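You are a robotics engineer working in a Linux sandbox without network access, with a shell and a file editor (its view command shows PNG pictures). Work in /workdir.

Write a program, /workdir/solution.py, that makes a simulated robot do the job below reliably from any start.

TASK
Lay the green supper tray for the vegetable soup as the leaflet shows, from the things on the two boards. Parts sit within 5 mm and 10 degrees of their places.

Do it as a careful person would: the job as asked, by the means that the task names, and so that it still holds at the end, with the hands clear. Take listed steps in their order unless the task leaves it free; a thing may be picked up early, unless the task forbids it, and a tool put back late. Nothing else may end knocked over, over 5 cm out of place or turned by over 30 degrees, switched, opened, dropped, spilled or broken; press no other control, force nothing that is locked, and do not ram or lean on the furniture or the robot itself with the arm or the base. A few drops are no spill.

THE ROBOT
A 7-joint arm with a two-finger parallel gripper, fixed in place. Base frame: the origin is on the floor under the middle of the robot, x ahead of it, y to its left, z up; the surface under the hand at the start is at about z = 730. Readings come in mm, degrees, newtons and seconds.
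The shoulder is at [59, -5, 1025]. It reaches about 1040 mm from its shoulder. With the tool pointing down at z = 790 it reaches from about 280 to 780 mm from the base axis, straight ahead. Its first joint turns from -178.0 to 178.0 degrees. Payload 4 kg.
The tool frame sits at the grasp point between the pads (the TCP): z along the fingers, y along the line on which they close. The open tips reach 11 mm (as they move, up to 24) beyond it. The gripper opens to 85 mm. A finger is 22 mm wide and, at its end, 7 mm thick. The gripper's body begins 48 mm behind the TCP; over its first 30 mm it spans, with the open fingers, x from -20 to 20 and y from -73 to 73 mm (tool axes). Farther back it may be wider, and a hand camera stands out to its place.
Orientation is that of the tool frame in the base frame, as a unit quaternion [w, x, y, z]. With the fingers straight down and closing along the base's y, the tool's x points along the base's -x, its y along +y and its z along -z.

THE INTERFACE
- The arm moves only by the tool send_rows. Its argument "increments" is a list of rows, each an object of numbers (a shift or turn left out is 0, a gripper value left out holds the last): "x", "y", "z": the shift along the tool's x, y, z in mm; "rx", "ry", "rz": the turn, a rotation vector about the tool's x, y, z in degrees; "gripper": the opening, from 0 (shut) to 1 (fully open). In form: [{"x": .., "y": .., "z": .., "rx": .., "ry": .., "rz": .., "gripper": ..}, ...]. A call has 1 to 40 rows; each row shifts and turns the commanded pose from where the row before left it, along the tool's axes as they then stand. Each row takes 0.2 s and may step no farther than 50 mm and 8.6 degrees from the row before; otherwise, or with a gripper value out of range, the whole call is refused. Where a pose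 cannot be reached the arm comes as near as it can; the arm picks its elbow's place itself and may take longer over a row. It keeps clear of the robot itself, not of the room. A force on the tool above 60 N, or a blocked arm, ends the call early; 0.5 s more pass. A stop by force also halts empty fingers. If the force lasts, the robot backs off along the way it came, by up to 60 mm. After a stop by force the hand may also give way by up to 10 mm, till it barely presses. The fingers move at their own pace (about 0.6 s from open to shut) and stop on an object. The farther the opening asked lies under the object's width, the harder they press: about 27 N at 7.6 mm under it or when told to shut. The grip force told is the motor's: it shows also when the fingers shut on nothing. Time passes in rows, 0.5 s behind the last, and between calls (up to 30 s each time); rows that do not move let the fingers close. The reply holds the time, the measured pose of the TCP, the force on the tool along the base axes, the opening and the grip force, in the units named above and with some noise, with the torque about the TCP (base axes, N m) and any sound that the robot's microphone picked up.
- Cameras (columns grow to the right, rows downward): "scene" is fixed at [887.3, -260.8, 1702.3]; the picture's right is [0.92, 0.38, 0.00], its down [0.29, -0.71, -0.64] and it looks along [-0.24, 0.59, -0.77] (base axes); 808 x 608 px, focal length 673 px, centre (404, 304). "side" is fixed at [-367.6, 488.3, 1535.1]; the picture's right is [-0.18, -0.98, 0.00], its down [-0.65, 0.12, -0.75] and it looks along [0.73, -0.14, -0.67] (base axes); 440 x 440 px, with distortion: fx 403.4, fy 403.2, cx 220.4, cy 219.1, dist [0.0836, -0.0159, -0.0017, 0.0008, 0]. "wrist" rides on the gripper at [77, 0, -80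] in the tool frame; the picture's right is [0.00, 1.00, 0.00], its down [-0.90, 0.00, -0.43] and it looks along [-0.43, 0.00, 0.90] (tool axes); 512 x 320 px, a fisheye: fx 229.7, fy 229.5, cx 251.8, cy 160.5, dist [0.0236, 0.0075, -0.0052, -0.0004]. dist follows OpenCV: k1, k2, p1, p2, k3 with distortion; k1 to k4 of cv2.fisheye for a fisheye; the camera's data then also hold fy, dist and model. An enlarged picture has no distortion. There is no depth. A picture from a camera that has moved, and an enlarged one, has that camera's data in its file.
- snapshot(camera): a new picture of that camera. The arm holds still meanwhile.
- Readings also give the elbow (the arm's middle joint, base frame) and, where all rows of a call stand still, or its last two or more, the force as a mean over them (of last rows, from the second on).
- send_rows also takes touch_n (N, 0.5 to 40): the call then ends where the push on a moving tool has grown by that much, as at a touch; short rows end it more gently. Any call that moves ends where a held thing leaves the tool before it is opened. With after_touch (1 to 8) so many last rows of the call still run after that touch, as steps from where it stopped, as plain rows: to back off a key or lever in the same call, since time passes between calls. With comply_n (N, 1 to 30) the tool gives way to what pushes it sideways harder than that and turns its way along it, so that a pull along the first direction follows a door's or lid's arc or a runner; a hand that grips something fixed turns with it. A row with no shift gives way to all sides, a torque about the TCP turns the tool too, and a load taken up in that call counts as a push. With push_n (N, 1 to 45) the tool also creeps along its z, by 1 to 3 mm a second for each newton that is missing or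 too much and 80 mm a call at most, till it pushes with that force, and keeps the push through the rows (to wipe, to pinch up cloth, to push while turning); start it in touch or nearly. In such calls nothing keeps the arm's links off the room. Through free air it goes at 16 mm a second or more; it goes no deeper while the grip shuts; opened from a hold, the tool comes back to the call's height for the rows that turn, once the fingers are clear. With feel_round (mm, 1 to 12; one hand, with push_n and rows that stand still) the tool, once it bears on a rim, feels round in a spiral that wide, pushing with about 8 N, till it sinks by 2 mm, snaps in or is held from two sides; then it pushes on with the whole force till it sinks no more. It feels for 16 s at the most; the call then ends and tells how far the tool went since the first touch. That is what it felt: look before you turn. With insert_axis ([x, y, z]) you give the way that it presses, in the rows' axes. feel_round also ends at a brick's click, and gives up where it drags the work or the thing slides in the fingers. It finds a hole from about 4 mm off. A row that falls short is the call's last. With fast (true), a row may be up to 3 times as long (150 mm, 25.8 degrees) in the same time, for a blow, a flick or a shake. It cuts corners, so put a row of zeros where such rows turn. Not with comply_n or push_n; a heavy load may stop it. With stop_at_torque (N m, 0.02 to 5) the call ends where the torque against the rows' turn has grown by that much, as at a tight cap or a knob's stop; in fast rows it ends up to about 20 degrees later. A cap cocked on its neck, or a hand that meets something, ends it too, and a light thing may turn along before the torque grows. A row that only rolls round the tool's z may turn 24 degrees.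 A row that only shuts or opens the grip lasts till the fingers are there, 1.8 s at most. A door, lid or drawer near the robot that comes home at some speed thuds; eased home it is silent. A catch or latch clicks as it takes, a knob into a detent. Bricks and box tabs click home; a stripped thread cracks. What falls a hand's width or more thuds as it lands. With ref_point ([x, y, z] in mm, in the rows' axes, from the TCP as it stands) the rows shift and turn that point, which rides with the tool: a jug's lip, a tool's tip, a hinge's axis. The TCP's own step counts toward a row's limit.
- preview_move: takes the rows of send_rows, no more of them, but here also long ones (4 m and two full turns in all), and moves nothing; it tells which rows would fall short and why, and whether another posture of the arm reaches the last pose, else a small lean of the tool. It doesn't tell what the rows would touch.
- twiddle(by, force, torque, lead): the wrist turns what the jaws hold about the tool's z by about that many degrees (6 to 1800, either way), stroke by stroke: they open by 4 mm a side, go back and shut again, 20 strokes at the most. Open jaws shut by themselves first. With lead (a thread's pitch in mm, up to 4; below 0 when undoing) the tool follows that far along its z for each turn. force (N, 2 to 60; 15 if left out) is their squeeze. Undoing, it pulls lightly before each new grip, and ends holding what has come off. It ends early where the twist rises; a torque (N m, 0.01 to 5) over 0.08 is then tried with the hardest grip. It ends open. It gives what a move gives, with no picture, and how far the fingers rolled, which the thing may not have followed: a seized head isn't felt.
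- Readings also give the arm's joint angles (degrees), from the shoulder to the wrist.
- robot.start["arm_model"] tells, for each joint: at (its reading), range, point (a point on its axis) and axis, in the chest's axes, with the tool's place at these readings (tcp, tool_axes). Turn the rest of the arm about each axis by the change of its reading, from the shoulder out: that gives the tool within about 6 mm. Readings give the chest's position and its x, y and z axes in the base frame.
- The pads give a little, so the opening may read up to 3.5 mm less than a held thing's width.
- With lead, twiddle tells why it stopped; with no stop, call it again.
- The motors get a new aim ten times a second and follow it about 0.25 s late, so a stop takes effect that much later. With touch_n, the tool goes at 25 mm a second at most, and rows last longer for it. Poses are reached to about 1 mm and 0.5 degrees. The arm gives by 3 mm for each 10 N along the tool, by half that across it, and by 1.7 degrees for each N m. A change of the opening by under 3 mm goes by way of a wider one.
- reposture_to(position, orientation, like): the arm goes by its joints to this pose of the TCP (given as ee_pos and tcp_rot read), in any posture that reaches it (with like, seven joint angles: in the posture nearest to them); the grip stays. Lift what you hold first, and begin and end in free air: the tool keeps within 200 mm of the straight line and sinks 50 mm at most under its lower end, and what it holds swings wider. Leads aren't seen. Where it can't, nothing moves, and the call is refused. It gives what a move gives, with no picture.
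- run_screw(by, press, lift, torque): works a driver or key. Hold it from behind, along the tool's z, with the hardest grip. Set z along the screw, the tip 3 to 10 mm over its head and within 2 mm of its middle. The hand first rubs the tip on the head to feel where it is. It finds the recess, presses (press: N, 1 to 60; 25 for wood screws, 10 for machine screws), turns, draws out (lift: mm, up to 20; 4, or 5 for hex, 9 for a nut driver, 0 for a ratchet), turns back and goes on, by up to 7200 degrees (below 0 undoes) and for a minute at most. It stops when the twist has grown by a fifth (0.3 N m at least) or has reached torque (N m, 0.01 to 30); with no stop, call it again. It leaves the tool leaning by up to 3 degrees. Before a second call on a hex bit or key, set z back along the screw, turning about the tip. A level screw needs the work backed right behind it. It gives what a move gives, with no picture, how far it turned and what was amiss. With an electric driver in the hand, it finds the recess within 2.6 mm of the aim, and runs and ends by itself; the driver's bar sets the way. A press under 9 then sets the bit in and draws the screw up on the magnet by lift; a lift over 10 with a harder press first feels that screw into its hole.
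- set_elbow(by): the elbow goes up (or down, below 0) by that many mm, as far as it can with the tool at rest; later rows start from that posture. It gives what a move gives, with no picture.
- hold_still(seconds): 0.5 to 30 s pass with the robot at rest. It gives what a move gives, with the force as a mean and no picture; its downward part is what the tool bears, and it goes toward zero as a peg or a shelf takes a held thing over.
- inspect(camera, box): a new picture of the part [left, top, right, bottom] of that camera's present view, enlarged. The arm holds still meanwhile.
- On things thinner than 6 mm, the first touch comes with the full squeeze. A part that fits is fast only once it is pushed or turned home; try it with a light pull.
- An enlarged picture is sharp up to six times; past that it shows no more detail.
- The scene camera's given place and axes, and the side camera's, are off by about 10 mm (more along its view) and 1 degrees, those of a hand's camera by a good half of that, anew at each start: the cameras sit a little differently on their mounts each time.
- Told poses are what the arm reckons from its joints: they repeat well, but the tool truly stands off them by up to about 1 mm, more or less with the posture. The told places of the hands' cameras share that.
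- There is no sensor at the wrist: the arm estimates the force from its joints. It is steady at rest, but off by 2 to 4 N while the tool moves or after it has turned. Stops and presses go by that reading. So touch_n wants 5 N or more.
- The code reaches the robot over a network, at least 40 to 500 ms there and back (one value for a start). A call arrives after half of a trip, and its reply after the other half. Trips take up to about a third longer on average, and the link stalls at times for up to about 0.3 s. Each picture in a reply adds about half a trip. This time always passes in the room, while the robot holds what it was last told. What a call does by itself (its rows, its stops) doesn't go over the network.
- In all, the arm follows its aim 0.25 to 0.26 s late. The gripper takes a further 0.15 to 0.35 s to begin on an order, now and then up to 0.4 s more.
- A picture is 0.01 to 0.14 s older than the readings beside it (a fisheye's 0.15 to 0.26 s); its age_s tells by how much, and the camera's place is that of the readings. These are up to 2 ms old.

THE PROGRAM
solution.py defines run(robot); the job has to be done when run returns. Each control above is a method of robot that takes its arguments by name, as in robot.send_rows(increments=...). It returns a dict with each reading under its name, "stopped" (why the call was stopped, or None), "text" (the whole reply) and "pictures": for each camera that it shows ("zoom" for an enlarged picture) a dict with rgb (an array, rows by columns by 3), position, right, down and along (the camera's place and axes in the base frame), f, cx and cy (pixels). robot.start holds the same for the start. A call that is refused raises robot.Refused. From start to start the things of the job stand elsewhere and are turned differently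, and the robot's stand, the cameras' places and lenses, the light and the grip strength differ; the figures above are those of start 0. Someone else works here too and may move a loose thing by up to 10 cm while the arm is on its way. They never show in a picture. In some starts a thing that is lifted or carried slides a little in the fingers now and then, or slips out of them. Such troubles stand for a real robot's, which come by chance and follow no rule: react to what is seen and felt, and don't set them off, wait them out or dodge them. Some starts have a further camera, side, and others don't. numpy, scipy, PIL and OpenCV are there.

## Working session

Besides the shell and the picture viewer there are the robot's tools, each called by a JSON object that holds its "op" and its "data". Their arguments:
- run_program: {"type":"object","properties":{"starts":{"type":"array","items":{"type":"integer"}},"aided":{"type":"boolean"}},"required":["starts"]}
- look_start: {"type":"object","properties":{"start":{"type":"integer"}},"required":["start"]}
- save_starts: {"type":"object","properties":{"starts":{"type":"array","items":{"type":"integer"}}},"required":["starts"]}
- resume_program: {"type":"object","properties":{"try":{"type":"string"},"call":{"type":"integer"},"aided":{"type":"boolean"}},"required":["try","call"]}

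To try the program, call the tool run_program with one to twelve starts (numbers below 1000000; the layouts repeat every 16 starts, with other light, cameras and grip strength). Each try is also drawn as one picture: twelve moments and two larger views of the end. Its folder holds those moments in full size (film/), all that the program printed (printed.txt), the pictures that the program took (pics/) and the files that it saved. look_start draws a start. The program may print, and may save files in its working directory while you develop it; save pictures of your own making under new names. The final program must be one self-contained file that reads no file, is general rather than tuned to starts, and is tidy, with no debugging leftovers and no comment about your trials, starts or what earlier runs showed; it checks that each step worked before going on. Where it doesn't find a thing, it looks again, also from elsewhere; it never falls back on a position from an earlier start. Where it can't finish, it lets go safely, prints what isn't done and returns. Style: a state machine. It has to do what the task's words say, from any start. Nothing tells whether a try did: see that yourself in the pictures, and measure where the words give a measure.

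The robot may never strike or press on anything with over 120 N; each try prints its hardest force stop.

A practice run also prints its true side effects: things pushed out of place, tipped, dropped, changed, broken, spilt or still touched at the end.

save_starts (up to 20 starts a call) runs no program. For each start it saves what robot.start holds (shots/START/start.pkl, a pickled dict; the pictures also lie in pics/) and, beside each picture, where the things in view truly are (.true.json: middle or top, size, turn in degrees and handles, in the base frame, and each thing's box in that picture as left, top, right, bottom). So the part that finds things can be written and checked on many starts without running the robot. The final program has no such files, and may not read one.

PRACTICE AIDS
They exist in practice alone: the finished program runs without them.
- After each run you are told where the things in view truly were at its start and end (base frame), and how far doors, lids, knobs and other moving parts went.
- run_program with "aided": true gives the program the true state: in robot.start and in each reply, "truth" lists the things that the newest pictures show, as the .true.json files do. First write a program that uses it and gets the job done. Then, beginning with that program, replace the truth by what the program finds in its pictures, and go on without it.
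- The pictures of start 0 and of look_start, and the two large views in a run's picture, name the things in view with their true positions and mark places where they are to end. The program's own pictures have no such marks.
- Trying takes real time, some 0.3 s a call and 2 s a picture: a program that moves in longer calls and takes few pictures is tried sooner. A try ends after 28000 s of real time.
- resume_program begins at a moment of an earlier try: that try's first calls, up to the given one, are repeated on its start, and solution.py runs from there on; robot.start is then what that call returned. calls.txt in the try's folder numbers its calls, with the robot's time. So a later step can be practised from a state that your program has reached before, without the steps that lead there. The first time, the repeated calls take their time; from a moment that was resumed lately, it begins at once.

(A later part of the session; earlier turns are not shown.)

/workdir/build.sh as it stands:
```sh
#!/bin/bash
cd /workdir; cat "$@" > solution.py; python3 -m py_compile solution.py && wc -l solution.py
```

```bash
cd /workdir; grep -v "^    f \|^    pic\|^      fit\|^CHOOSE\|=> choose" runs/034_start123/log.txt | awk '/^DROP toast rack/{c=1} c' | grep -E "^  =>|search|^DROP|^SKIP|^INSP" | cut -c1-230 | head -90
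```

```text
DROP toast rack 0.47 [-102.   -57.6   87.7]
  => lost SEARCH cpu 0.0  
      search toast rack sup 0.34 fill 0.53 seen 4.7 [-147.6  -53.1   40. ] tilt 13
  => search CHOOSE cpu 2.6  
INSPECT bowl t1098.2
  => inspect APPROACH cpu 1.3 cost 0.0 lean 10 strain 0.0 at [-74.7 -23.4   7.1] tilt 0 grip [-30.5  36.4  36. ] TRUE err [ 2.8 -2.1  0. ] yaw 0.0 tilt 0
  => approach GRASP cpu 0.2  TRUE err [ 1.9 -1.5  0.3] yaw 0.0 tilt 0
  => grasp LIFT cpu 0.0  
  => lift CARRY cpu 0.2 hold change [ 0.3 -0.1 -1.3] [-1.2 -0.7 -0.1] support  TRUE err [ 1.2 -1.1  0.5] yaw 0.0 tilt 1
  => carry ALIGN cpu 0.0  
  => align ALIGN cpu 0.5 hold change [ 0.4 -0.1 -1. ] [-1.1 -0.7 -0.1] support TRUE err [ 0.8 -0.9 -1.2] yaw 0.0 tilt 0 TRUE err [ 1.1 -1.7  0.6] yaw -0.0 tilt 0
  => align LOWER cpu 0.5 hold change [ 0.2 -0.2 -1.6] [-1.2 -0.7 -0.1] support TRUE err [ 0.6 -0.8 -1.2] yaw 0.0 tilt 0 TRUE err [ 0.5 -1.2  0.5] yaw -0.0 tilt 0
  => lower RELEASE cpu 0.0  
  => release VERIFY cpu 0.0  
  => verify CHOOSE cpu 0.7 offset [0.5 0.1] [0.3 0.3 0.2] TRUE err [ 1.2 -1.4  0.3] yaw -0.0 tilt 0
INSPECT toast rack t1132.2
      search toast rack sup 0.29 fill 0.44 seen 3.0 [-148.2  -50.6   29.7] tilt 9
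      search pepper pot sup 0.30 fill 0.69 seen 1.6 [ 6.8 54.2 39.9] tilt 0
  => inspect APPROACH cpu 4.2 cost 4.0 lean 19 strain 0.0 at [-150.6  -52.5   32.3] tilt 19 grip [ 0.  0. 12.] TRUE err [-2.5 -0.9  5.6] yaw 17.9 tilt 75
  => approach GRASP cpu 0.3  TRUE err [-4.2 -0.7 12.2] yaw 18.1 tilt 75
  => grasp SEARCH cpu 0.0  
      search toast rack sup 0.24 fill 0.42 seen 4.9 [-156.1  -54.7   45.6] tilt 9
      search toast rack sup 0.33 fill 0.40 seen 5.8 [-160.8  -57.6   53. ] tilt 32
  => search CHOOSE cpu 5.2  
INSPECT toast rack t1194.5
  => inspect APPROACH cpu 1.2 cost 4.2 lean 32 strain 0.0 at [-146.4  -51.4   38.8] tilt 32 grip [  0.  -25.5   6. ] TRUE err [-2.4 -0.  10.6] yaw 16.4 tilt 79
  => approach GRASP cpu 0.1  TRUE err [-1.7 -0.1  8.2] yaw 15.9 tilt 79
  => grasp SEARCH cpu 0.0  
      search toast rack sup 0.34 fill 0.44 seen 4.9 [-152.9  -55.1   47.4] tilt 43
      search saucer sup 0.39 fill 0.73 seen 4.4 [-76.4 -33.4  11.9] tilt 0
  => search CHOOSE cpu 3.7  
INSPECT bowl t1230.7
  => inspect APPROACH cpu 3.4 cost 0.1 lean 10 strain 0.0 at [-76.1 -33.    7.3] tilt 0 grip [46.8 -8.2 36. ] ASIDE [273.7  62.3   8.8] 0 TRUE err [ 1.2 -1.   0.3] yaw -0.0 tilt 0
  => approach GRASP cpu 0.2  TRUE err [ 1.1 -1.2  0.5] yaw -0.0 tilt 0
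  => grasp LIFT cpu 0.0  
  => lift CARRY cpu 0.5 hold change [-2.2  0.6  4.1] [ 1.1 -3.3  0.6] support  TRUE err [ 0.3 -1.3  0.9] yaw -0.0 tilt 3
  => carry ALIGN cpu 0.1  
  => align ALIGN cpu 0.3 hold change [-1.3  0.9  5.1] [ 1.  -3.2  0.6] support TRUE err [ 1.8 -3.2 -1.3] yaw 0.0 tilt 0 TRUE err [-0.1 -0.9  0.5] yaw 0.0 tilt 0
  => align LOWER cpu 0.3 hold change [-1.5  0.9  5. ] [ 1.  -3.2  0.6] support TRUE err [ 1.8 -3.2 -1.3] yaw 0.0 tilt 0 TRUE err [ 0.3 -1.6  0.3] yaw 0.0 tilt 0
  => lower RELEASE cpu 0.0  
  => release VERIFY cpu 0.0  
  => verify CHOOSE cpu 0.2 offset [0.5 0.1] [-0.   0.1  0.5] TRUE err [ 0.4 -0.7  1.2] yaw -0.0 tilt 0
INSPECT saucer t1272.5
  => inspect APPROACH cpu 1.0 cost 1.1 lean 46 strain 0.0 at [-78.6 -33.    3.7] tilt 0 grip [ 50.3 -18.3  13.2] TRUE err [ 0.5 -1.4 -0.5] yaw 0.0 tilt 0
  => approach GRASP cpu 0.2  TRUE err [ 0.4 -1.5 -0.4] yaw 0.0 tilt 0
  => grasp LIFT cpu 0.0  
  => lift CARRY cpu 0.3 hold change [-0.6  2.   0.8] [-1.8 -0.   0. ] support  TRUE err [-1.3 -0.7  4.3] yaw 0.0 tilt 17
  => carry ALIGN cpu 0.0  
  => align ALIGN cpu 0.6 hold change [-2.1  5.2 19.8] [-4.2  1.9 -2.8] support TRUE err [ 1.3 -1.6 -0.2] yaw -0.1 tilt 0 TRUE err [-18.4  13.5  12.8] yaw 0.0 tilt 26
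  => align ALIGN cpu 0.5 hold change [ 4.7 -2.9  1.6] [ 2.4  0.7 -1.1] support TRUE err [ 1.3 -1.6 -0.2] yaw -0.1 tilt 0 TRUE err [ 0.2 -0.9  0. ] yaw 0.0 tilt 8
  => align PUT_BACK cpu 0.5 hold change [10.3 -4.8  1.4] [ 2.6  6.3 -9.6] support TRUE err [ 1.3 -1.6 -0.2] yaw -0.1 tilt 0 TRUE err [-12.8   8.8   0.1] yaw 0.0 tilt 31
  => put_back LOST cpu 0.0  
  => lost SEARCH cpu 0.0  
      search saucer sup 0.61 fill 0.84 seen 5.0 [-66.4 -24.7  29.7] tilt 30
      search toast rack sup 0.41 fill 0.44 seen 4.0 [-121.1  -51.7   18.9] tilt 0
  => search CHOOSE cpu 2.6  
INSPECT saucer t1318.3
  => inspect APPROACH cpu 1.3 cost 8.2 lean 17 strain 0.0 at [-70.2 -24.2  21.2] tilt 30 grip [-52.7   9.3  13.2] TRUE err [ 0.8 -1.1  0.8] yaw -0.0 tilt 31
  => approach GRASP cpu 0.1  TRUE err [ 0.7 -0.9  0.8] yaw -0.0 tilt 31
  => grasp LIFT cpu 0.0  
  => lift CARRY cpu 0.3 hold change [ 0.3 -1.2  0.3] [ 0.6 -0.4 -0.6] support  TRUE err [ 0.9 -0.5  0.3] yaw -0.0 tilt 43
  => carry ALIGN cpu 0.1  
  => align ALIGN cpu 0.4 hold change [-0.  -2.8  1. ] [ 2.2 -0.5 -0.8] support TRUE err [ 1.3 -1.6 -0.2] yaw -0.1 tilt 0 TRUE err [-0.1 -0.4 -0.6] yaw 0.0 tilt 2
  => align ALIGN cpu 0.5 hold change [ -0.3   3.6 -10.2] [-6.  -0.5 -0.9] support TRUE err [ 1.3 -1.6 -0.2] yaw -0.1 tilt 0 TRUE err [ 5.  -5.5 -2.6] yaw -0.0 tilt 14
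  => align PUT_BACK cpu 0.5 hold change [ -3.7   4.6 -28.2] [-7.4 -2.4 -4.5] support TRUE err [ 1.3 -1.6 -0.2] yaw -0.1 tilt 0 TRUE err [ 16.2 -13.   -3.3] yaw 0.0 tilt 19
  => put_back LOST cpu 0.1  
  => lost SEARCH cpu 0.0  
      search saucer sup 0.07 fill 0.10 seen 2.6 [-350.7 -102.1   26.1] tilt 9
      search saucer sup 0.08 fill 0.16 seen 4.4 [-384.3  -94.2   24.5] tilt 3
  => search SEARCH cpu 2.1  
      search saucer sup 0.06 fill 0.12 seen 2.7 [-353.8 -105.7   30.3] tilt 5
      search saucer sup 0.07 fill 0.21 seen 4.3 [-385.   -60.    27.6] tilt 1
  => search SEARCH cpu 2.4  
      search saucer sup 0.05 fill 0.14 seen 3.1 [-344.2  -71.5   29.9] tilt 10
      search saucer sup 0.08 fill 0.16 seen 4.4 [-384.8  -94.5   24.8] tilt 2
  => search SEARCH cpu 2.0  
      search saucer sup 0.06 fill 0.13 seen 2.1 [-355.2 -106.    28. ] tilt 6
      search saucer sup 0.08 fill 0.18 seen 4.4 [-384.3  -93.9   25.3] tilt 6
  => search SEARCH cpu 2.2  
      search saucer sup 0.05 fill 0.13 seen 3.9 [-348.5  -79.    28.6] tilt 4
      search saucer sup 0.08 fill 0.18 seen 4.5 [-384.7  -93.9   26.7] tilt 5
  => search SEARCH cpu 2.0  
      search saucer sup 0.04 fill 0.10 seen 3.3 [-325.9  -56.3   33.8] tilt 8
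      search saucer sup 0.08 fill 0.17 seen 4.3 [-384.5  -94.2   24.9] tilt 7
  => search SEARCH cpu 2.5  
      search saucer sup 0.05 fill 0.11 seen 3.1 [-339.5  -65.9   33.5] tilt 7
      search saucer sup 0.08 fill 0.16 seen 4.4 [-385.1  -94.2   21.7] tilt 4
  => search SEARCH cpu 2.4  
      search saucer sup 0.05 fill 0.12 seen 2.2 [-351.4  -78.4   29.2] tilt 5
      search saucer sup 0.08 fill 0.16 seen 4.3 [-384.1  -94.1   24.5] tilt 7
```

```bash
cd /workdir && for s in 126 129 130 132; do echo "== $s"; grep -v "^    f \|^    pic\|^      fit\|^CHOOSE\|=> choose" runs/034_start$s/log.txt | awk '/^DROP spoon/{c=1} c' | grep -E "^  => (inspect|grasp|lift|put|verify|approach [^G]|align P)|search spoon|^DROP|^SKIP" | cut -c1-200 | head -9; done; echo; grep -v "^    f \|^    pic\|^      fit\|^CHOOSE\|=> choose" runs/034_start129/log.txt | awk '/^DROP pepper/{c=1} /^SKIP/{c=0} c' | grep -E "^  => (inspect|grasp|lift|put|verify|approach [^G]|align P)|search pep|^DROP|^SKIP" | cut -c1-200 | head -14
```

```text
== 126
DROP spoon 0.61 [-170.5   34.6   87.1]
      search spoon sup 0.56 fill 0.63 seen 3.7 [-167.4   44.2   13. ] tilt 38
  => inspect SEARCH cpu 19.1  TRUE err [ 2.8 -2.2  3.7] yaw 16.7 tilt 50
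      search spoon sup 0.60 fill 0.64 seen 3.8 [-168.1   44.8   12.2] tilt 38
  => inspect SEARCH cpu 18.5  TRUE err [ 2.9 -2.   3.3] yaw 16.4 tilt 50
      search spoon sup 0.52 fill 0.59 seen 3.8 [-168.    44.3   12.7] tilt 37
  => inspect SEARCH cpu 17.3  TRUE err [ 1.2 -0.7  3.3] yaw 16.5 tilt 50
      search spoon sup 0.51 fill 0.58 seen 3.8 [-168.6   44.5   11.9] tilt 37
  => inspect SEARCH cpu 18.4  TRUE err [ 3.4 -2.6  3.1] yaw 16.4 tilt 50
== 129
DROP spoon 0.67 [-154.8   16.7   87.6]
      search spoon sup 0.67 fill 0.77 seen 4.8 [-184.    24.    15.5] tilt 10
  => inspect APPROACH cpu 12.2 cost 0.2 lean 22 strain 0.0 at [-183.8   23.2    3.4] tilt 10 grip [27.   0.   3.1] ASIDE [290.6  37.5   8.2] 0 TRUE err [0.3 0.3 2.1] yaw -0.0 tilt 13
  => grasp LIFT cpu 0.0  
  => lift CARRY cpu 0.3 hold change [ 0.  -0.1 -0.6] [0.2 0.2 0.4] support  TRUE err [0.5 0.6 3.1] yaw 0.7 tilt 13
  => verify CHOOSE cpu 0.3 offset [1.6 0.4] [ 1.3 -0.4  0.9] TRUE err [-0.4  1.1  2.7] yaw -0.0 tilt 23
  => inspect APPROACH cpu 1.1 cost 9.7 lean 0 strain 0.0 at [290.   36.9   9.1] tilt 0 grip [46.   0.   1.2] TRUE err [-0.4  0.3  2.7] yaw -0.0 tilt 23
  => grasp LIFT cpu 0.0  
  => lift CARRY cpu 0.3 hold change [-0.8 -0.1 -0.1] [ 0.2  0.2 -0.3] support  TRUE err [-0.3  0.   3.3] yaw 0.3 tilt 23
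== 130
DROP spoon 0.72 [-108.2  -37.8   87.2]
      search spoon sup 0.45 fill 0.72 seen 4.2 [-146.6  -88.8   13.5] tilt 29
  => inspect SEARCH cpu 15.9  TRUE err [-1.1 -1.7 -1.7] yaw 6.5 tilt 159
      search spoon sup 0.41 fill 0.61 seen 4.8 [-147.7  -86.8   23.1] tilt 0
  => inspect APPROACH cpu 16.7 cost 6.5 lean 24 strain 0.0 at [-150.3  -83.4    9.4] tilt 0 grip [-32.    0.   14.5] ASIDE [-312.7  -51.1    8.4] 0 TRUE err [2.5 1.  9. ] yaw 0.6 tilt 159
  => approach SEARCH cpu 0.1  TRUE err [2.5 1.  9. ] yaw 0.6 tilt 159
      search spoon sup 0.39 fill 0.60 seen 4.7 [-148.5  -85.6   22.6] tilt 0
  => inspect APPROACH cpu 15.1 cost 17.7 lean 0 strain 0.8 at [-148.3  -86.8    9.2] tilt 0 grip [46.   0.   2.5] TRUE err [-0.9 -1.1  8.7] yaw 0.5 tilt 159
  => approach SEARCH cpu 0.1  TRUE err [-0.9 -1.1  8.7] yaw 0.5 tilt 159
== 132
DROP spoon 0.88 [-61.  -44.2  87.7]
      search spoon sup 0.20 fill 0.43 seen 4.5 [-38.3 -64.4  47.6] tilt 42
      search spoon sup 0.27 fill 0.46 seen 5.8 [-68.  -89.9  60.8] tilt 125
      search spoon sup 0.28 fill 0.30 seen 1.0 [-67.8 -86.6  55.7] tilt 134
  => inspect SEARCH cpu 8.3  TRUE err [-22.5 -31.4   8.3] yaw -112.7 tilt 17
      search spoon sup 0.18 fill 0.37 seen 4.5 [-85.  -84.9  64.2] tilt 50
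      search spoon sup 0.27 fill 0.47 seen 5.7 [-67.5 -89.8  60.5] tilt 125
      search spoon sup 0.30 fill 0.25 seen 1.0 [-69.9 -90.   57.1] tilt 132
  => inspect SEARCH cpu 10.2  TRUE err [-22.1 -31.7   8. ] yaw -112.5 tilt 17

DROP pepper pot 0.85 [71.1 -5.4 54.5]
      search pepper pot sup 0.34 fill 0.53 seen 5.0 [41.5 -2.6 17.6] tilt 92
  => inspect SEARCH cpu 60.1  TRUE err [ 0.9  0.7 -0.8] yaw -0.0 tilt 91
      search pepper pot sup 0.32 fill 0.52 seen 5.0 [41.8 -2.8 17.2] tilt 90
  => inspect SEARCH cpu 61.9  TRUE err [ 0.6  0.6 -1.4] yaw -0.0 tilt 91
      search pepper pot sup 0.33 fill 0.54 seen 5.0 [42.2 -3.  17.1] tilt 90
  => inspect SEARCH cpu 53.7  TRUE err [ 0.4  0.4 -1.1] yaw -0.0 tilt 91
      search pepper pot sup 0.33 fill 0.53 seen 5.0 [41.6 -2.9 16.5] tilt 90
  => inspect SEARCH cpu 52.4  TRUE err [ 0.6  0.3 -1.3] yaw 0.0 tilt 91
      search pepper pot sup 0.32 fill 0.51 seen 5.0 [41.2 -3.2 17. ] tilt 90
  => inspect SEARCH cpu 53.4  TRUE err [ 0.4  0.9 -1. ] yaw 0.0 tilt 91
      search pepper pot sup 0.33 fill 0.52 seen 5.0 [41.5 -3.1 17.1] tilt 90
  => inspect SEARCH cpu 51.0  TRUE err [ 0.6  0.9 -0.9] yaw 0.0 tilt 91
      search pepper pot sup 0.32 fill 0.51 seen 5.0 [41.4 -3.  16.8] tilt 90
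```

```bash
cd /workdir && ls && cat b.sh && wc -l src/* && nproc
```

```text
__pycache__
a.py
b.sh
bias.py
bias2.py
build.sh
cal_test.py
cmp1.py
col1.py
col2.py
det1.py
det2.py
det3.py
det4.py
dev.py
dv.py
e1.py
e2.py
e3.py
e4.py
e5.py
e6.py
ed.py
ends.txt
ev2.py
ev3.py
exp
fin.py
final_a.py
final_b.py
hand_meas.py
hold_eval.py
lg.sh
lint.py
log.txt
meas.py
mer2.py
merit.py
mkres.py
mont.py
off.py
pics
plan.py
plan1.py
rec.py
rng.py
runs
scan.py
sf1.py
sf2.py
sf3.py
shapefit.py
shots
solution.py
sr.py
src
src_bak_0400
src_bak_0530
src_bak_0850
src_bak_1000
src_bak_1310
src_bak_1400
start0
sub.py
t1.py
t10.py
t11.py
t12.py
t13.py
t2.py
t3.py
t4.py
t5.py
t6.py
t7.py
t8.py
t9.py
tr.py
trayfit.py
trayfit2.py
viz
#!/bin/bash
cd /workdir; ./build.sh src/[a-j]_*.py "$@"
  122 src/a_base.py
  156 src/b_shape.py
  234 src/c_view.py
  204 src/d_fit.py
  197 src/e_models.py
  259 src/f_table.py
  128 src/g_arm.py
   54 src/h_eyes.py
  122 src/i_plan.py
  367 src/j_job.py
 1843 total
2
```

```bash
cd /workdir && cat src/j_job.py
```

```text
# ---------------------------------------------------------------- the job

TABLE_HEIGHT = 730.0
TRIES = 14
SURPRISE = 12.0
ALLOWED = np.array([4.5, 9.0])
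SNUG, SLID = (0.8, 0.5, 0.8, 0.5, 0.6, 0.4), (6.0, 0.8, 6.0, 1.0, 10.0, 1.0)
NUDGES = np.array([(0, 0, 0), (0, 0, 0), (1.4, 0, 0), (-1.4, 0, 0), (0, 1.4, 0), (0, -1.4, 0)])

# The bearings from which the hand looks for the tray, one after another; None is where it stands.
OUTLOOKS = (None, 45, -45, 0)
# Place on the strip, distance, azimuth and slant of the view, and the wrist's roll.
SURVEY_STOPS = [((0, 0), 400, 90, 10, 115), ((360, 40), 400, 0, 25, 70), ((360, 40), 400, 110, 28, 0),
                ((360, 40), 380, 200, 12, -50), ((0, 0), 260, 180, 30, -110), ((-370, 30), 380, 180, 25, -60),
                ((-370, 30), 380, 60, 20, 30)]
CHECK_STOPS = [(0, 0, None), (90, 20, 40), (200, 20, -40), (320, 20, 0)]

State = enum.Enum("State", "SURVEY CHOOSE SEARCH INSPECT APPROACH GRASP LIFT CARRY ALIGN LOWER RELEASE VERIFY "
                           "PUT_BACK LOST REVIEW GIVE_UP END")


class Job:
    """The state machine: each state is a method that does one step, checks it and names the next state."""

    def __init__(self, robot):
        self.robot = robot
        self.arm = Arm(robot)
        self.eyes = Eyes(robot, self.arm)
        self.table = Table(TABLE_HEIGHT)
        self.tries = collections.Counter()
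        self.failed_grips = collections.defaultdict(list)
        self.part = self.due = self.sought = self.plan = self.gripped = self.held = self.origin = None
        self.outlooks, self.views, self.trouble = list(OUTLOOKS), [], ""

    def run(self):
        """Goes from state to state, watching the hold between them, and says at the end what is not done."""
        state = State.SURVEY
        while state is not State.END:
            try:
                state = getattr(self, state.name.lower())()
            except self.robot.Refused as refusal:
                state = State.END if state is State.GIVE_UP else self.fail(f"a call was refused ({refusal})")
            if state is not State.END and self.lost_hold():
                state = State.LOST
        undone = [part.name for part in self.table.parts if not part.laid]
        print(f"Not done, as {self.trouble}: {', '.join(undone)}." if undone else "The tray is laid.")

    # ---- helpers

    @property
    def goal(self):
        return self.part.seat if self.plan.aside is None else self.plan.aside

    def fail(self, trouble):
        self.trouble = trouble
        return State.GIVE_UP

    def seek(self, thing):
        self.sought = thing
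        return State.SEARCH

    def may_try(self, *step, most=TRIES):
        self.tries[step] += 1
        return self.tries[step] <= most

    def lost_hold(self):
        """Lets a held part's pose follow the tool; returns whether the fingers have lost it."""
        if self.held is None:
            return False
        self.part.pose = self.arm.tool @ self.held
        return self.arm.gap < 1.2 or "left the tool" in (self.arm.reading["stopped"] or "")

    def pass_over(self, goal, gap=None):
        """Goes over everything on the way until the tool is above a pose; returns whether it got there."""
        for _ in range(3):
            if self.held is None and self.table.strip is not None and self.arm.is_wound():
                self.arm.rise_to(self.table.z + 300)
                self.arm.unwind(apply(self.table.strip, (0, -50, 300)))
            poses = route(self.arm, self.table, goal, self.part if self.held is not None else None)
            self.arm.follow(poses, gap)
            if self.lost_hold() or self.arm.reading["stopped"]:
                return False
            self.arm.raise_elbow()
            if self.arm.is_at(poses[-1], within=8):
                return True
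        return False

    def travel(self, goal, gap):
        """Takes the empty hand to a pose from above; returns whether it got there."""
        if not self.pass_over(goal, gap):
            return False
        return self.arm.is_at(goal, within=8) or not self.arm.move(goal, step=25)

    def visit(self, target, distance, direction=-UP, roll=None):
        """Takes the open hand to where its camera sees a target."""
        roll = np.clip(self.arm.roll, -100, 100) if roll is None else roll
        self.travel(self.eyes.vantage(self.table, target, distance, direction, roll), FULL_GAP)

    def sweep(self, stops, radius):
        """Views from the hand at each stop, and from the fixed cameras whenever the arm leaves them a better sight."""
        views, least_blocked = [], collections.defaultdict(lambda: 0.45)
        side = -1 if self.arm.roll * stops[0][-1] < 0 else 1
        targets = {place: apply(self.table.strip, (*place, 0)) for place, *_ in stops}
        for place, distance, azimuth, slant, roll in stops:
            self.visit(targets[place], distance, self.table.slanted(azimuth, slant), side * roll)
            views += self.eyes.zoom(self.eyes.wrist, targets[place], radius)
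            for camera in self.eyes.fixed:
                for spot, target in targets.items():
                    blocked = self.eyes.blocked(camera, target, radius)
                    if blocked < least_blocked[camera, spot] - 0.15:
                        least_blocked[camera, spot] = blocked
                        views += self.eyes.zoom(camera, target, 0.9 * radius)
        return views

    def withdraw(self, gap):
        """Opens the fingers and draws them back the way they came."""
        self.held = None
        self.arm.set_gap(gap)
        self.arm.move(self.arm.aim @ frame((0, 0, -self.plan.grip.run_up)), step=10)

    def goal_tool(self, height=0.0):
        """The tool's pose that brings the held part to a height above its goal, nudged where it has missed."""
        nudge = NUDGES[self.tries["miss", self.part] % len(NUDGES)]
        return raised(self.goal @ self.plan.turn @ inverse(self.held) @ frame(nudge), height)

    def measure_hold(self, views):
        """Finds how the part lies in the fingers, as gripped or slid; returns whether the views show it there."""
        tool, part = self.arm.tool, self.part
        pads = tool @ frame((0, 0, tip_reach(self.plan.grip.width) - 8))
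        expected = tool @ self.gripped
        best = self.table.fit(part, expected, views, SNUG, pads)
        shifts = [np.eye(4)]
        if best.merit < 1.5 * SURE:
            downhill = -UP @ tool[:3, :3] * (1, 0, 1)
            shifts += [frame(15 * downhill), frame(turn=(0, -25, 0)), frame(turn=(0, 25, 0))]
        for shift in shifts:
            other = self.table.fit(part, pads @ shift @ inverse(pads) @ expected, views, SLID, pads)
            if other.merit > max((1.2 if other.seen > 1.2 else 1.35) * best.merit, FAINT):
                best, self.gripped = other, inverse(tool) @ other.pose
        if best.merit > FAINT:
            self.held, part.pose = inverse(tool) @ best.pose, best.pose
        return best.merit > FAINT

    def sits(self, part):
        """Whether a part is in its place; one that is newly set down gets more of the tolerance with each try."""
        share = 1 if part.laid else min(0.4 + 0.15 * self.tries["release", part], 1)
        return bool((part.offset_between(part.pose, part.seat) < share * ALLOWED).all())

    def check(self, parts, least):
        """Measures the tray and parts on it from side after side till all sit well; returns a thing that is unseen."""
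        table, views, missing = self.table, [], None
        for count, (azimuth, slant, roll) in enumerate(CHECK_STOPS, 1):
            self.visit(table.tray.centre, 320, table.slanted(azimuth, slant), roll)
            views += self.eyes.look(table.tray.centre, 200)
            missing = next((thing for thing in (table.tray, *parts) if not table.track(thing, views)), None)
            if count >= least and not missing and all(map(self.sits, parts)):
                break
        table.watch(views, table.tray.centre, 170, table.tray, *parts)
        return missing

    # ---- states

    def survey(self):
        """Finds the tray, corrects the cameras on the cloth, and finds everything on the boards."""
        if not self.outlooks:
            return self.fail("the tray was not found")
        outlook = self.outlooks.pop(0)
        if outlook is not None:
            self.arm.rise_to(self.table.z + 300)
            self.arm.unwind(400 * heading(outlook) + (self.table.z + 300) * UP)
        if not self.table.spot_tray(self.eyes.glance()):
            return State.SURVEY
        views = self.sweep(SURVEY_STOPS, 270)
        height, scatter = calibrate(views, self.table.strip[:3, 3], TABLE_HEIGHT)
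        if scatter > 0.6:
            return State.SURVEY
        self.table.z = height
        return State.CHOOSE if self.table.take_stock(views) else State.SURVEY

    def choose(self):
        """Picks the first part of the leaflet that is not in its place; whatever stands on it is set aside first."""
        for part in self.table.parts:
            if part.pose is None:
                return self.seek(part)
        for part in self.table.parts:
            part.laid = self.sits(part)
        self.due = next((part for part in self.table.parts if not part.laid), None)
        if not self.due:
            return State.REVIEW
        self.part = [self.due, *self.table.riders(self.due)][-1]
        return State.INSPECT

    def search(self):
        """Looks for a thing, standing or fallen, from three sides round its last place, then over the whole strip."""
        thing, table = self.sought, self.table
        if not self.may_try("search", thing):
            return self.fail(f"the {thing.name} was not found within reach")
        areas = [(SURVEY_STOPS, table.strip @ flat(0, 50), (640, 280))]
        if thing.pose is not None:
            place = tuple(apply(inverse(table.strip), thing.centre)[:2])
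            stops = [(place, 340, 50 * self.tries["search", thing] + 120 * k, 22, 70 - 70 * k) for k in range(3)]
            areas.insert(0, (stops, flat(*thing.centre[:2], table.z), (190, 190)))
        needed = thing.least_merit = max(0.88 * thing.least_merit, FAINT)
        for stops, region, half in areas:
            views = self.sweep(stops, 230)
            sighting = table.search(thing, views, region, half, fallen=True)
            if sighting.merit > needed:
                if thing.pose is None or thing.offset_between(sighting.pose, thing.pose)[0] > SURPRISE:
                    self.failed_grips[thing].clear()
                table.put(thing, sighting.pose)
                table.watch(views, thing.centre, 250, thing)
                self.sought = None
                return State.CHOOSE
            needed = max(needed, 1.25 * sighting.merit)
        return State.SEARCH

    def inspect(self):
        """Looks at the part and its neighbours from above, and plans the grip."""
        part, table = self.part, self.table
        if not self.may_try("inspect", part):
            return self.fail(f"the {part.name} could not be put in its place")
        before = part.pose
        tool = part.pose @ make_plan(self.arm, table, part, self.failed_grips[part], part is self.due).grip.pose
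        self.visit(part.centre, 280, tool[:3, :3] @ SIGHT, self.arm.posture(tool).roll)
        self.views = self.eyes.look(part.centre, 170)
        if not table.track(part, self.views) or part.offset_between(part.pose, before)[0] > SURPRISE:
            return self.seek(part)
        table.watch(self.views, part.centre, 220, part)
        self.plan = make_plan(self.arm, table, part, self.failed_grips[part], part is self.due)
        return State.APPROACH if self.plan.cost < HOPELESS else self.seek(part)

    def approach(self):
        """Brings the open fingers before the part and makes sure from close by that it is still there."""
        part, grip = self.part, self.plan.grip
        if not self.travel(part.pose @ grip.pose @ frame((0, 0, -grip.run_up)), grip.opening):
            self.failed_grips[part].append(part.pose @ grip.pose)
            return State.INSPECT
        views = self.eyes.zoom(self.eyes.wrist, part.centre, part.solid.radius + 25)
        glimpse = self.table.fit(part, part.pose, views, SHIFTED)
        unseen = glimpse.merit < FAINT and glimpse.support < SURE
        if unseen or part.offset_between(glimpse.pose, part.pose)[0] > 6:
            self.failed_grips[part].append(part.pose @ grip.pose)
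            return self.seek(part)
        self.table.put(part, self.table.fit_resting(part, part.pose, views + self.views, LOOSE).pose)
        return State.GRASP

    def grasp(self):
        """Goes in gently, shuts the fingers and checks that they hold the part's width."""
        part, grip = self.part, self.plan.grip
        self.origin = part.pose @ grip.pose
        if not self.arm.settle(self.origin @ frame((0, 0, -grip.run_up)), within=0.9):
            self.arm.move(self.origin, step=5, touch_n=8)
        if self.arm.is_at(self.origin):
            self.arm.set_gap(0)
            if max(grip.width - 5, 1.5) < self.arm.gap < grip.width + 5:
                self.gripped = self.held = inverse(grip.hanging)
                return State.LIFT
        self.failed_grips[part].append(self.origin)
        self.withdraw(grip.opening)
        return self.seek(part)

    def lift(self):
        """Lifts the part a little and looks whether it hangs in the fingers as it should."""
        part, grip = self.part, self.plan.grip
        if self.arm.move(raised(self.arm.aim, part.sunk + CLEARANCE), step=8) or self.lost_hold():
            return State.PUT_BACK
        if not self.measure_hold(self.eyes.look(part.centre, part.solid.radius + 40)):
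            return State.PUT_BACK
        slid = part.offset_between(self.held, inverse(grip.hanging))[0] > 10
        return State.PUT_BACK if slid and self.may_try("grip anew", part, most=2) else State.CARRY

    def carry(self):
        """Takes the part to above its goal."""
        return State.ALIGN if self.pass_over(self.goal_tool(self.part.sunk + HOVER)) else State.PUT_BACK

    def align(self):
        """Measures the held part and what it is to stand on in the same pictures, and lines them up."""
        part, grip, table = self.part, self.plan.grip, self.table
        on_tray = part.support is table.tray
        between = (part.centre + apply(self.goal, part.solid.centre)) / 2
        views = self.eyes.look(between, (170 if on_tray else 85) + abs(part.centre - between)[2])
        if not self.may_try("align", part, most=4 * TRIES) or not self.measure_hold(views):
            return State.PUT_BACK
        if self.plan.aside is None and table.is_gone(part.support, views, TRAY_SLACK if on_tray else 0):
            self.sought = part.support
            return State.PUT_BACK
        relief = table.relief(self.goal[:3, 3], 300, 1.5, part)
        if hindrance(self.arm, table, relief, self.goal_tool()[None], grip.release, grip.run_up)[0] > HOPELESS:
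            return State.PUT_BACK
        hover = self.goal_tool(part.sunk + HOVER)
        height = max(self.arm.tool[2, 3] - hover[2, 3], 0)
        distance, angle = difference(self.arm.tool, raised(hover, height))
        if distance > 25:
            return State.CARRY
        if height > 4:
            if not self.arm.move(raised(hover, height)) and self.arm.move(hover, step=5, touch_n=8):
                self.arm.move(raised(self.arm.aim, HOVER), step=8)
            return State.ALIGN
        return State.ALIGN if self.arm.settle(hover) or distance > 7 or angle > 6 else State.LOWER

    def lower(self):
        """Sets the part down by touch, and checks by the height that it has gone in."""
        self.arm.move(self.goal_tool(-6), step=3, touch_n=6)
        if self.arm.tool[2, 3] - self.goal_tool()[2, 3] < 6:
            return State.RELEASE
        self.arm.move(self.goal_tool(self.part.sunk + HOVER), step=8)
        self.tries["miss", self.part] += 1
        return State.ALIGN if self.tries["miss", self.part] % 4 else State.PUT_BACK

    def release(self):
        """Lets go of the part and draws the fingers back."""
        part = self.part
        self.tries["release", part] += self.plan.aside is None
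        self.tries["miss", part] = 0
        self.withdraw(self.plan.grip.release)
        part.pose = part.nearest_turn(part.pose, self.goal)
        return State.VERIFY

    def verify(self):
        """Measures the part against what it stands on, that against the tray, and looks over the other parts."""
        part = self.part
        if self.plan.aside is not None:
            self.visit(part.centre, 280)
            return State.CHOOSE if self.table.track(part, self.eyes.look(part.centre, 170)) else self.seek(part)
        missing = self.check([part] if part.support is self.table.tray else [part.support, part], least=1)
        return self.seek(missing) if missing else State.CHOOSE

    def put_back(self):
        """Sets the part down by touch where it was taken from."""
        over = raised(self.origin, self.part.sunk + CLEARANCE)
        if not self.arm.is_at(over, within=8):
            self.pass_over(over)
        if not self.lost_hold():
            self.arm.move(raised(self.arm.aim, self.origin[2, 3] - 6 - self.arm.aim[2, 3]), step=4, touch_n=7)
        if self.lost_hold():
            return State.LOST
        if not self.may_try("same grip", self.part, most=1):
            self.failed_grips[self.part].append(self.origin)
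        self.withdraw(self.plan.grip.opening)
        return State.SEARCH if self.sought else State.INSPECT

    def lost(self):
        """Lifts the empty fingers clear of a part that has slipped out of them."""
        print(f"The {self.part.name} has slipped out of the fingers.")
        self.held = None
        self.arm.move(raised(self.arm.aim, 40), step=15)
        return self.seek(self.part)

    def review(self):
        """Looks over the finished tray from several sides, with the hand clear of it."""
        missing = self.check(self.table.parts, least=3)
        if missing:
            missing.laid = False
            return self.seek(missing)
        return State.END if all(map(self.sits, self.table.parts)) else State.CHOOSE

    def give_up(self):
        """Leaves nothing in the fingers, and lifts the hand clear."""
        if self.held is not None:
            self.put_back()
        self.arm.rise_to(self.table.z + 250)
        return State.END


def run(robot):
    """Lays the tray."""
    Job(robot).run()
```

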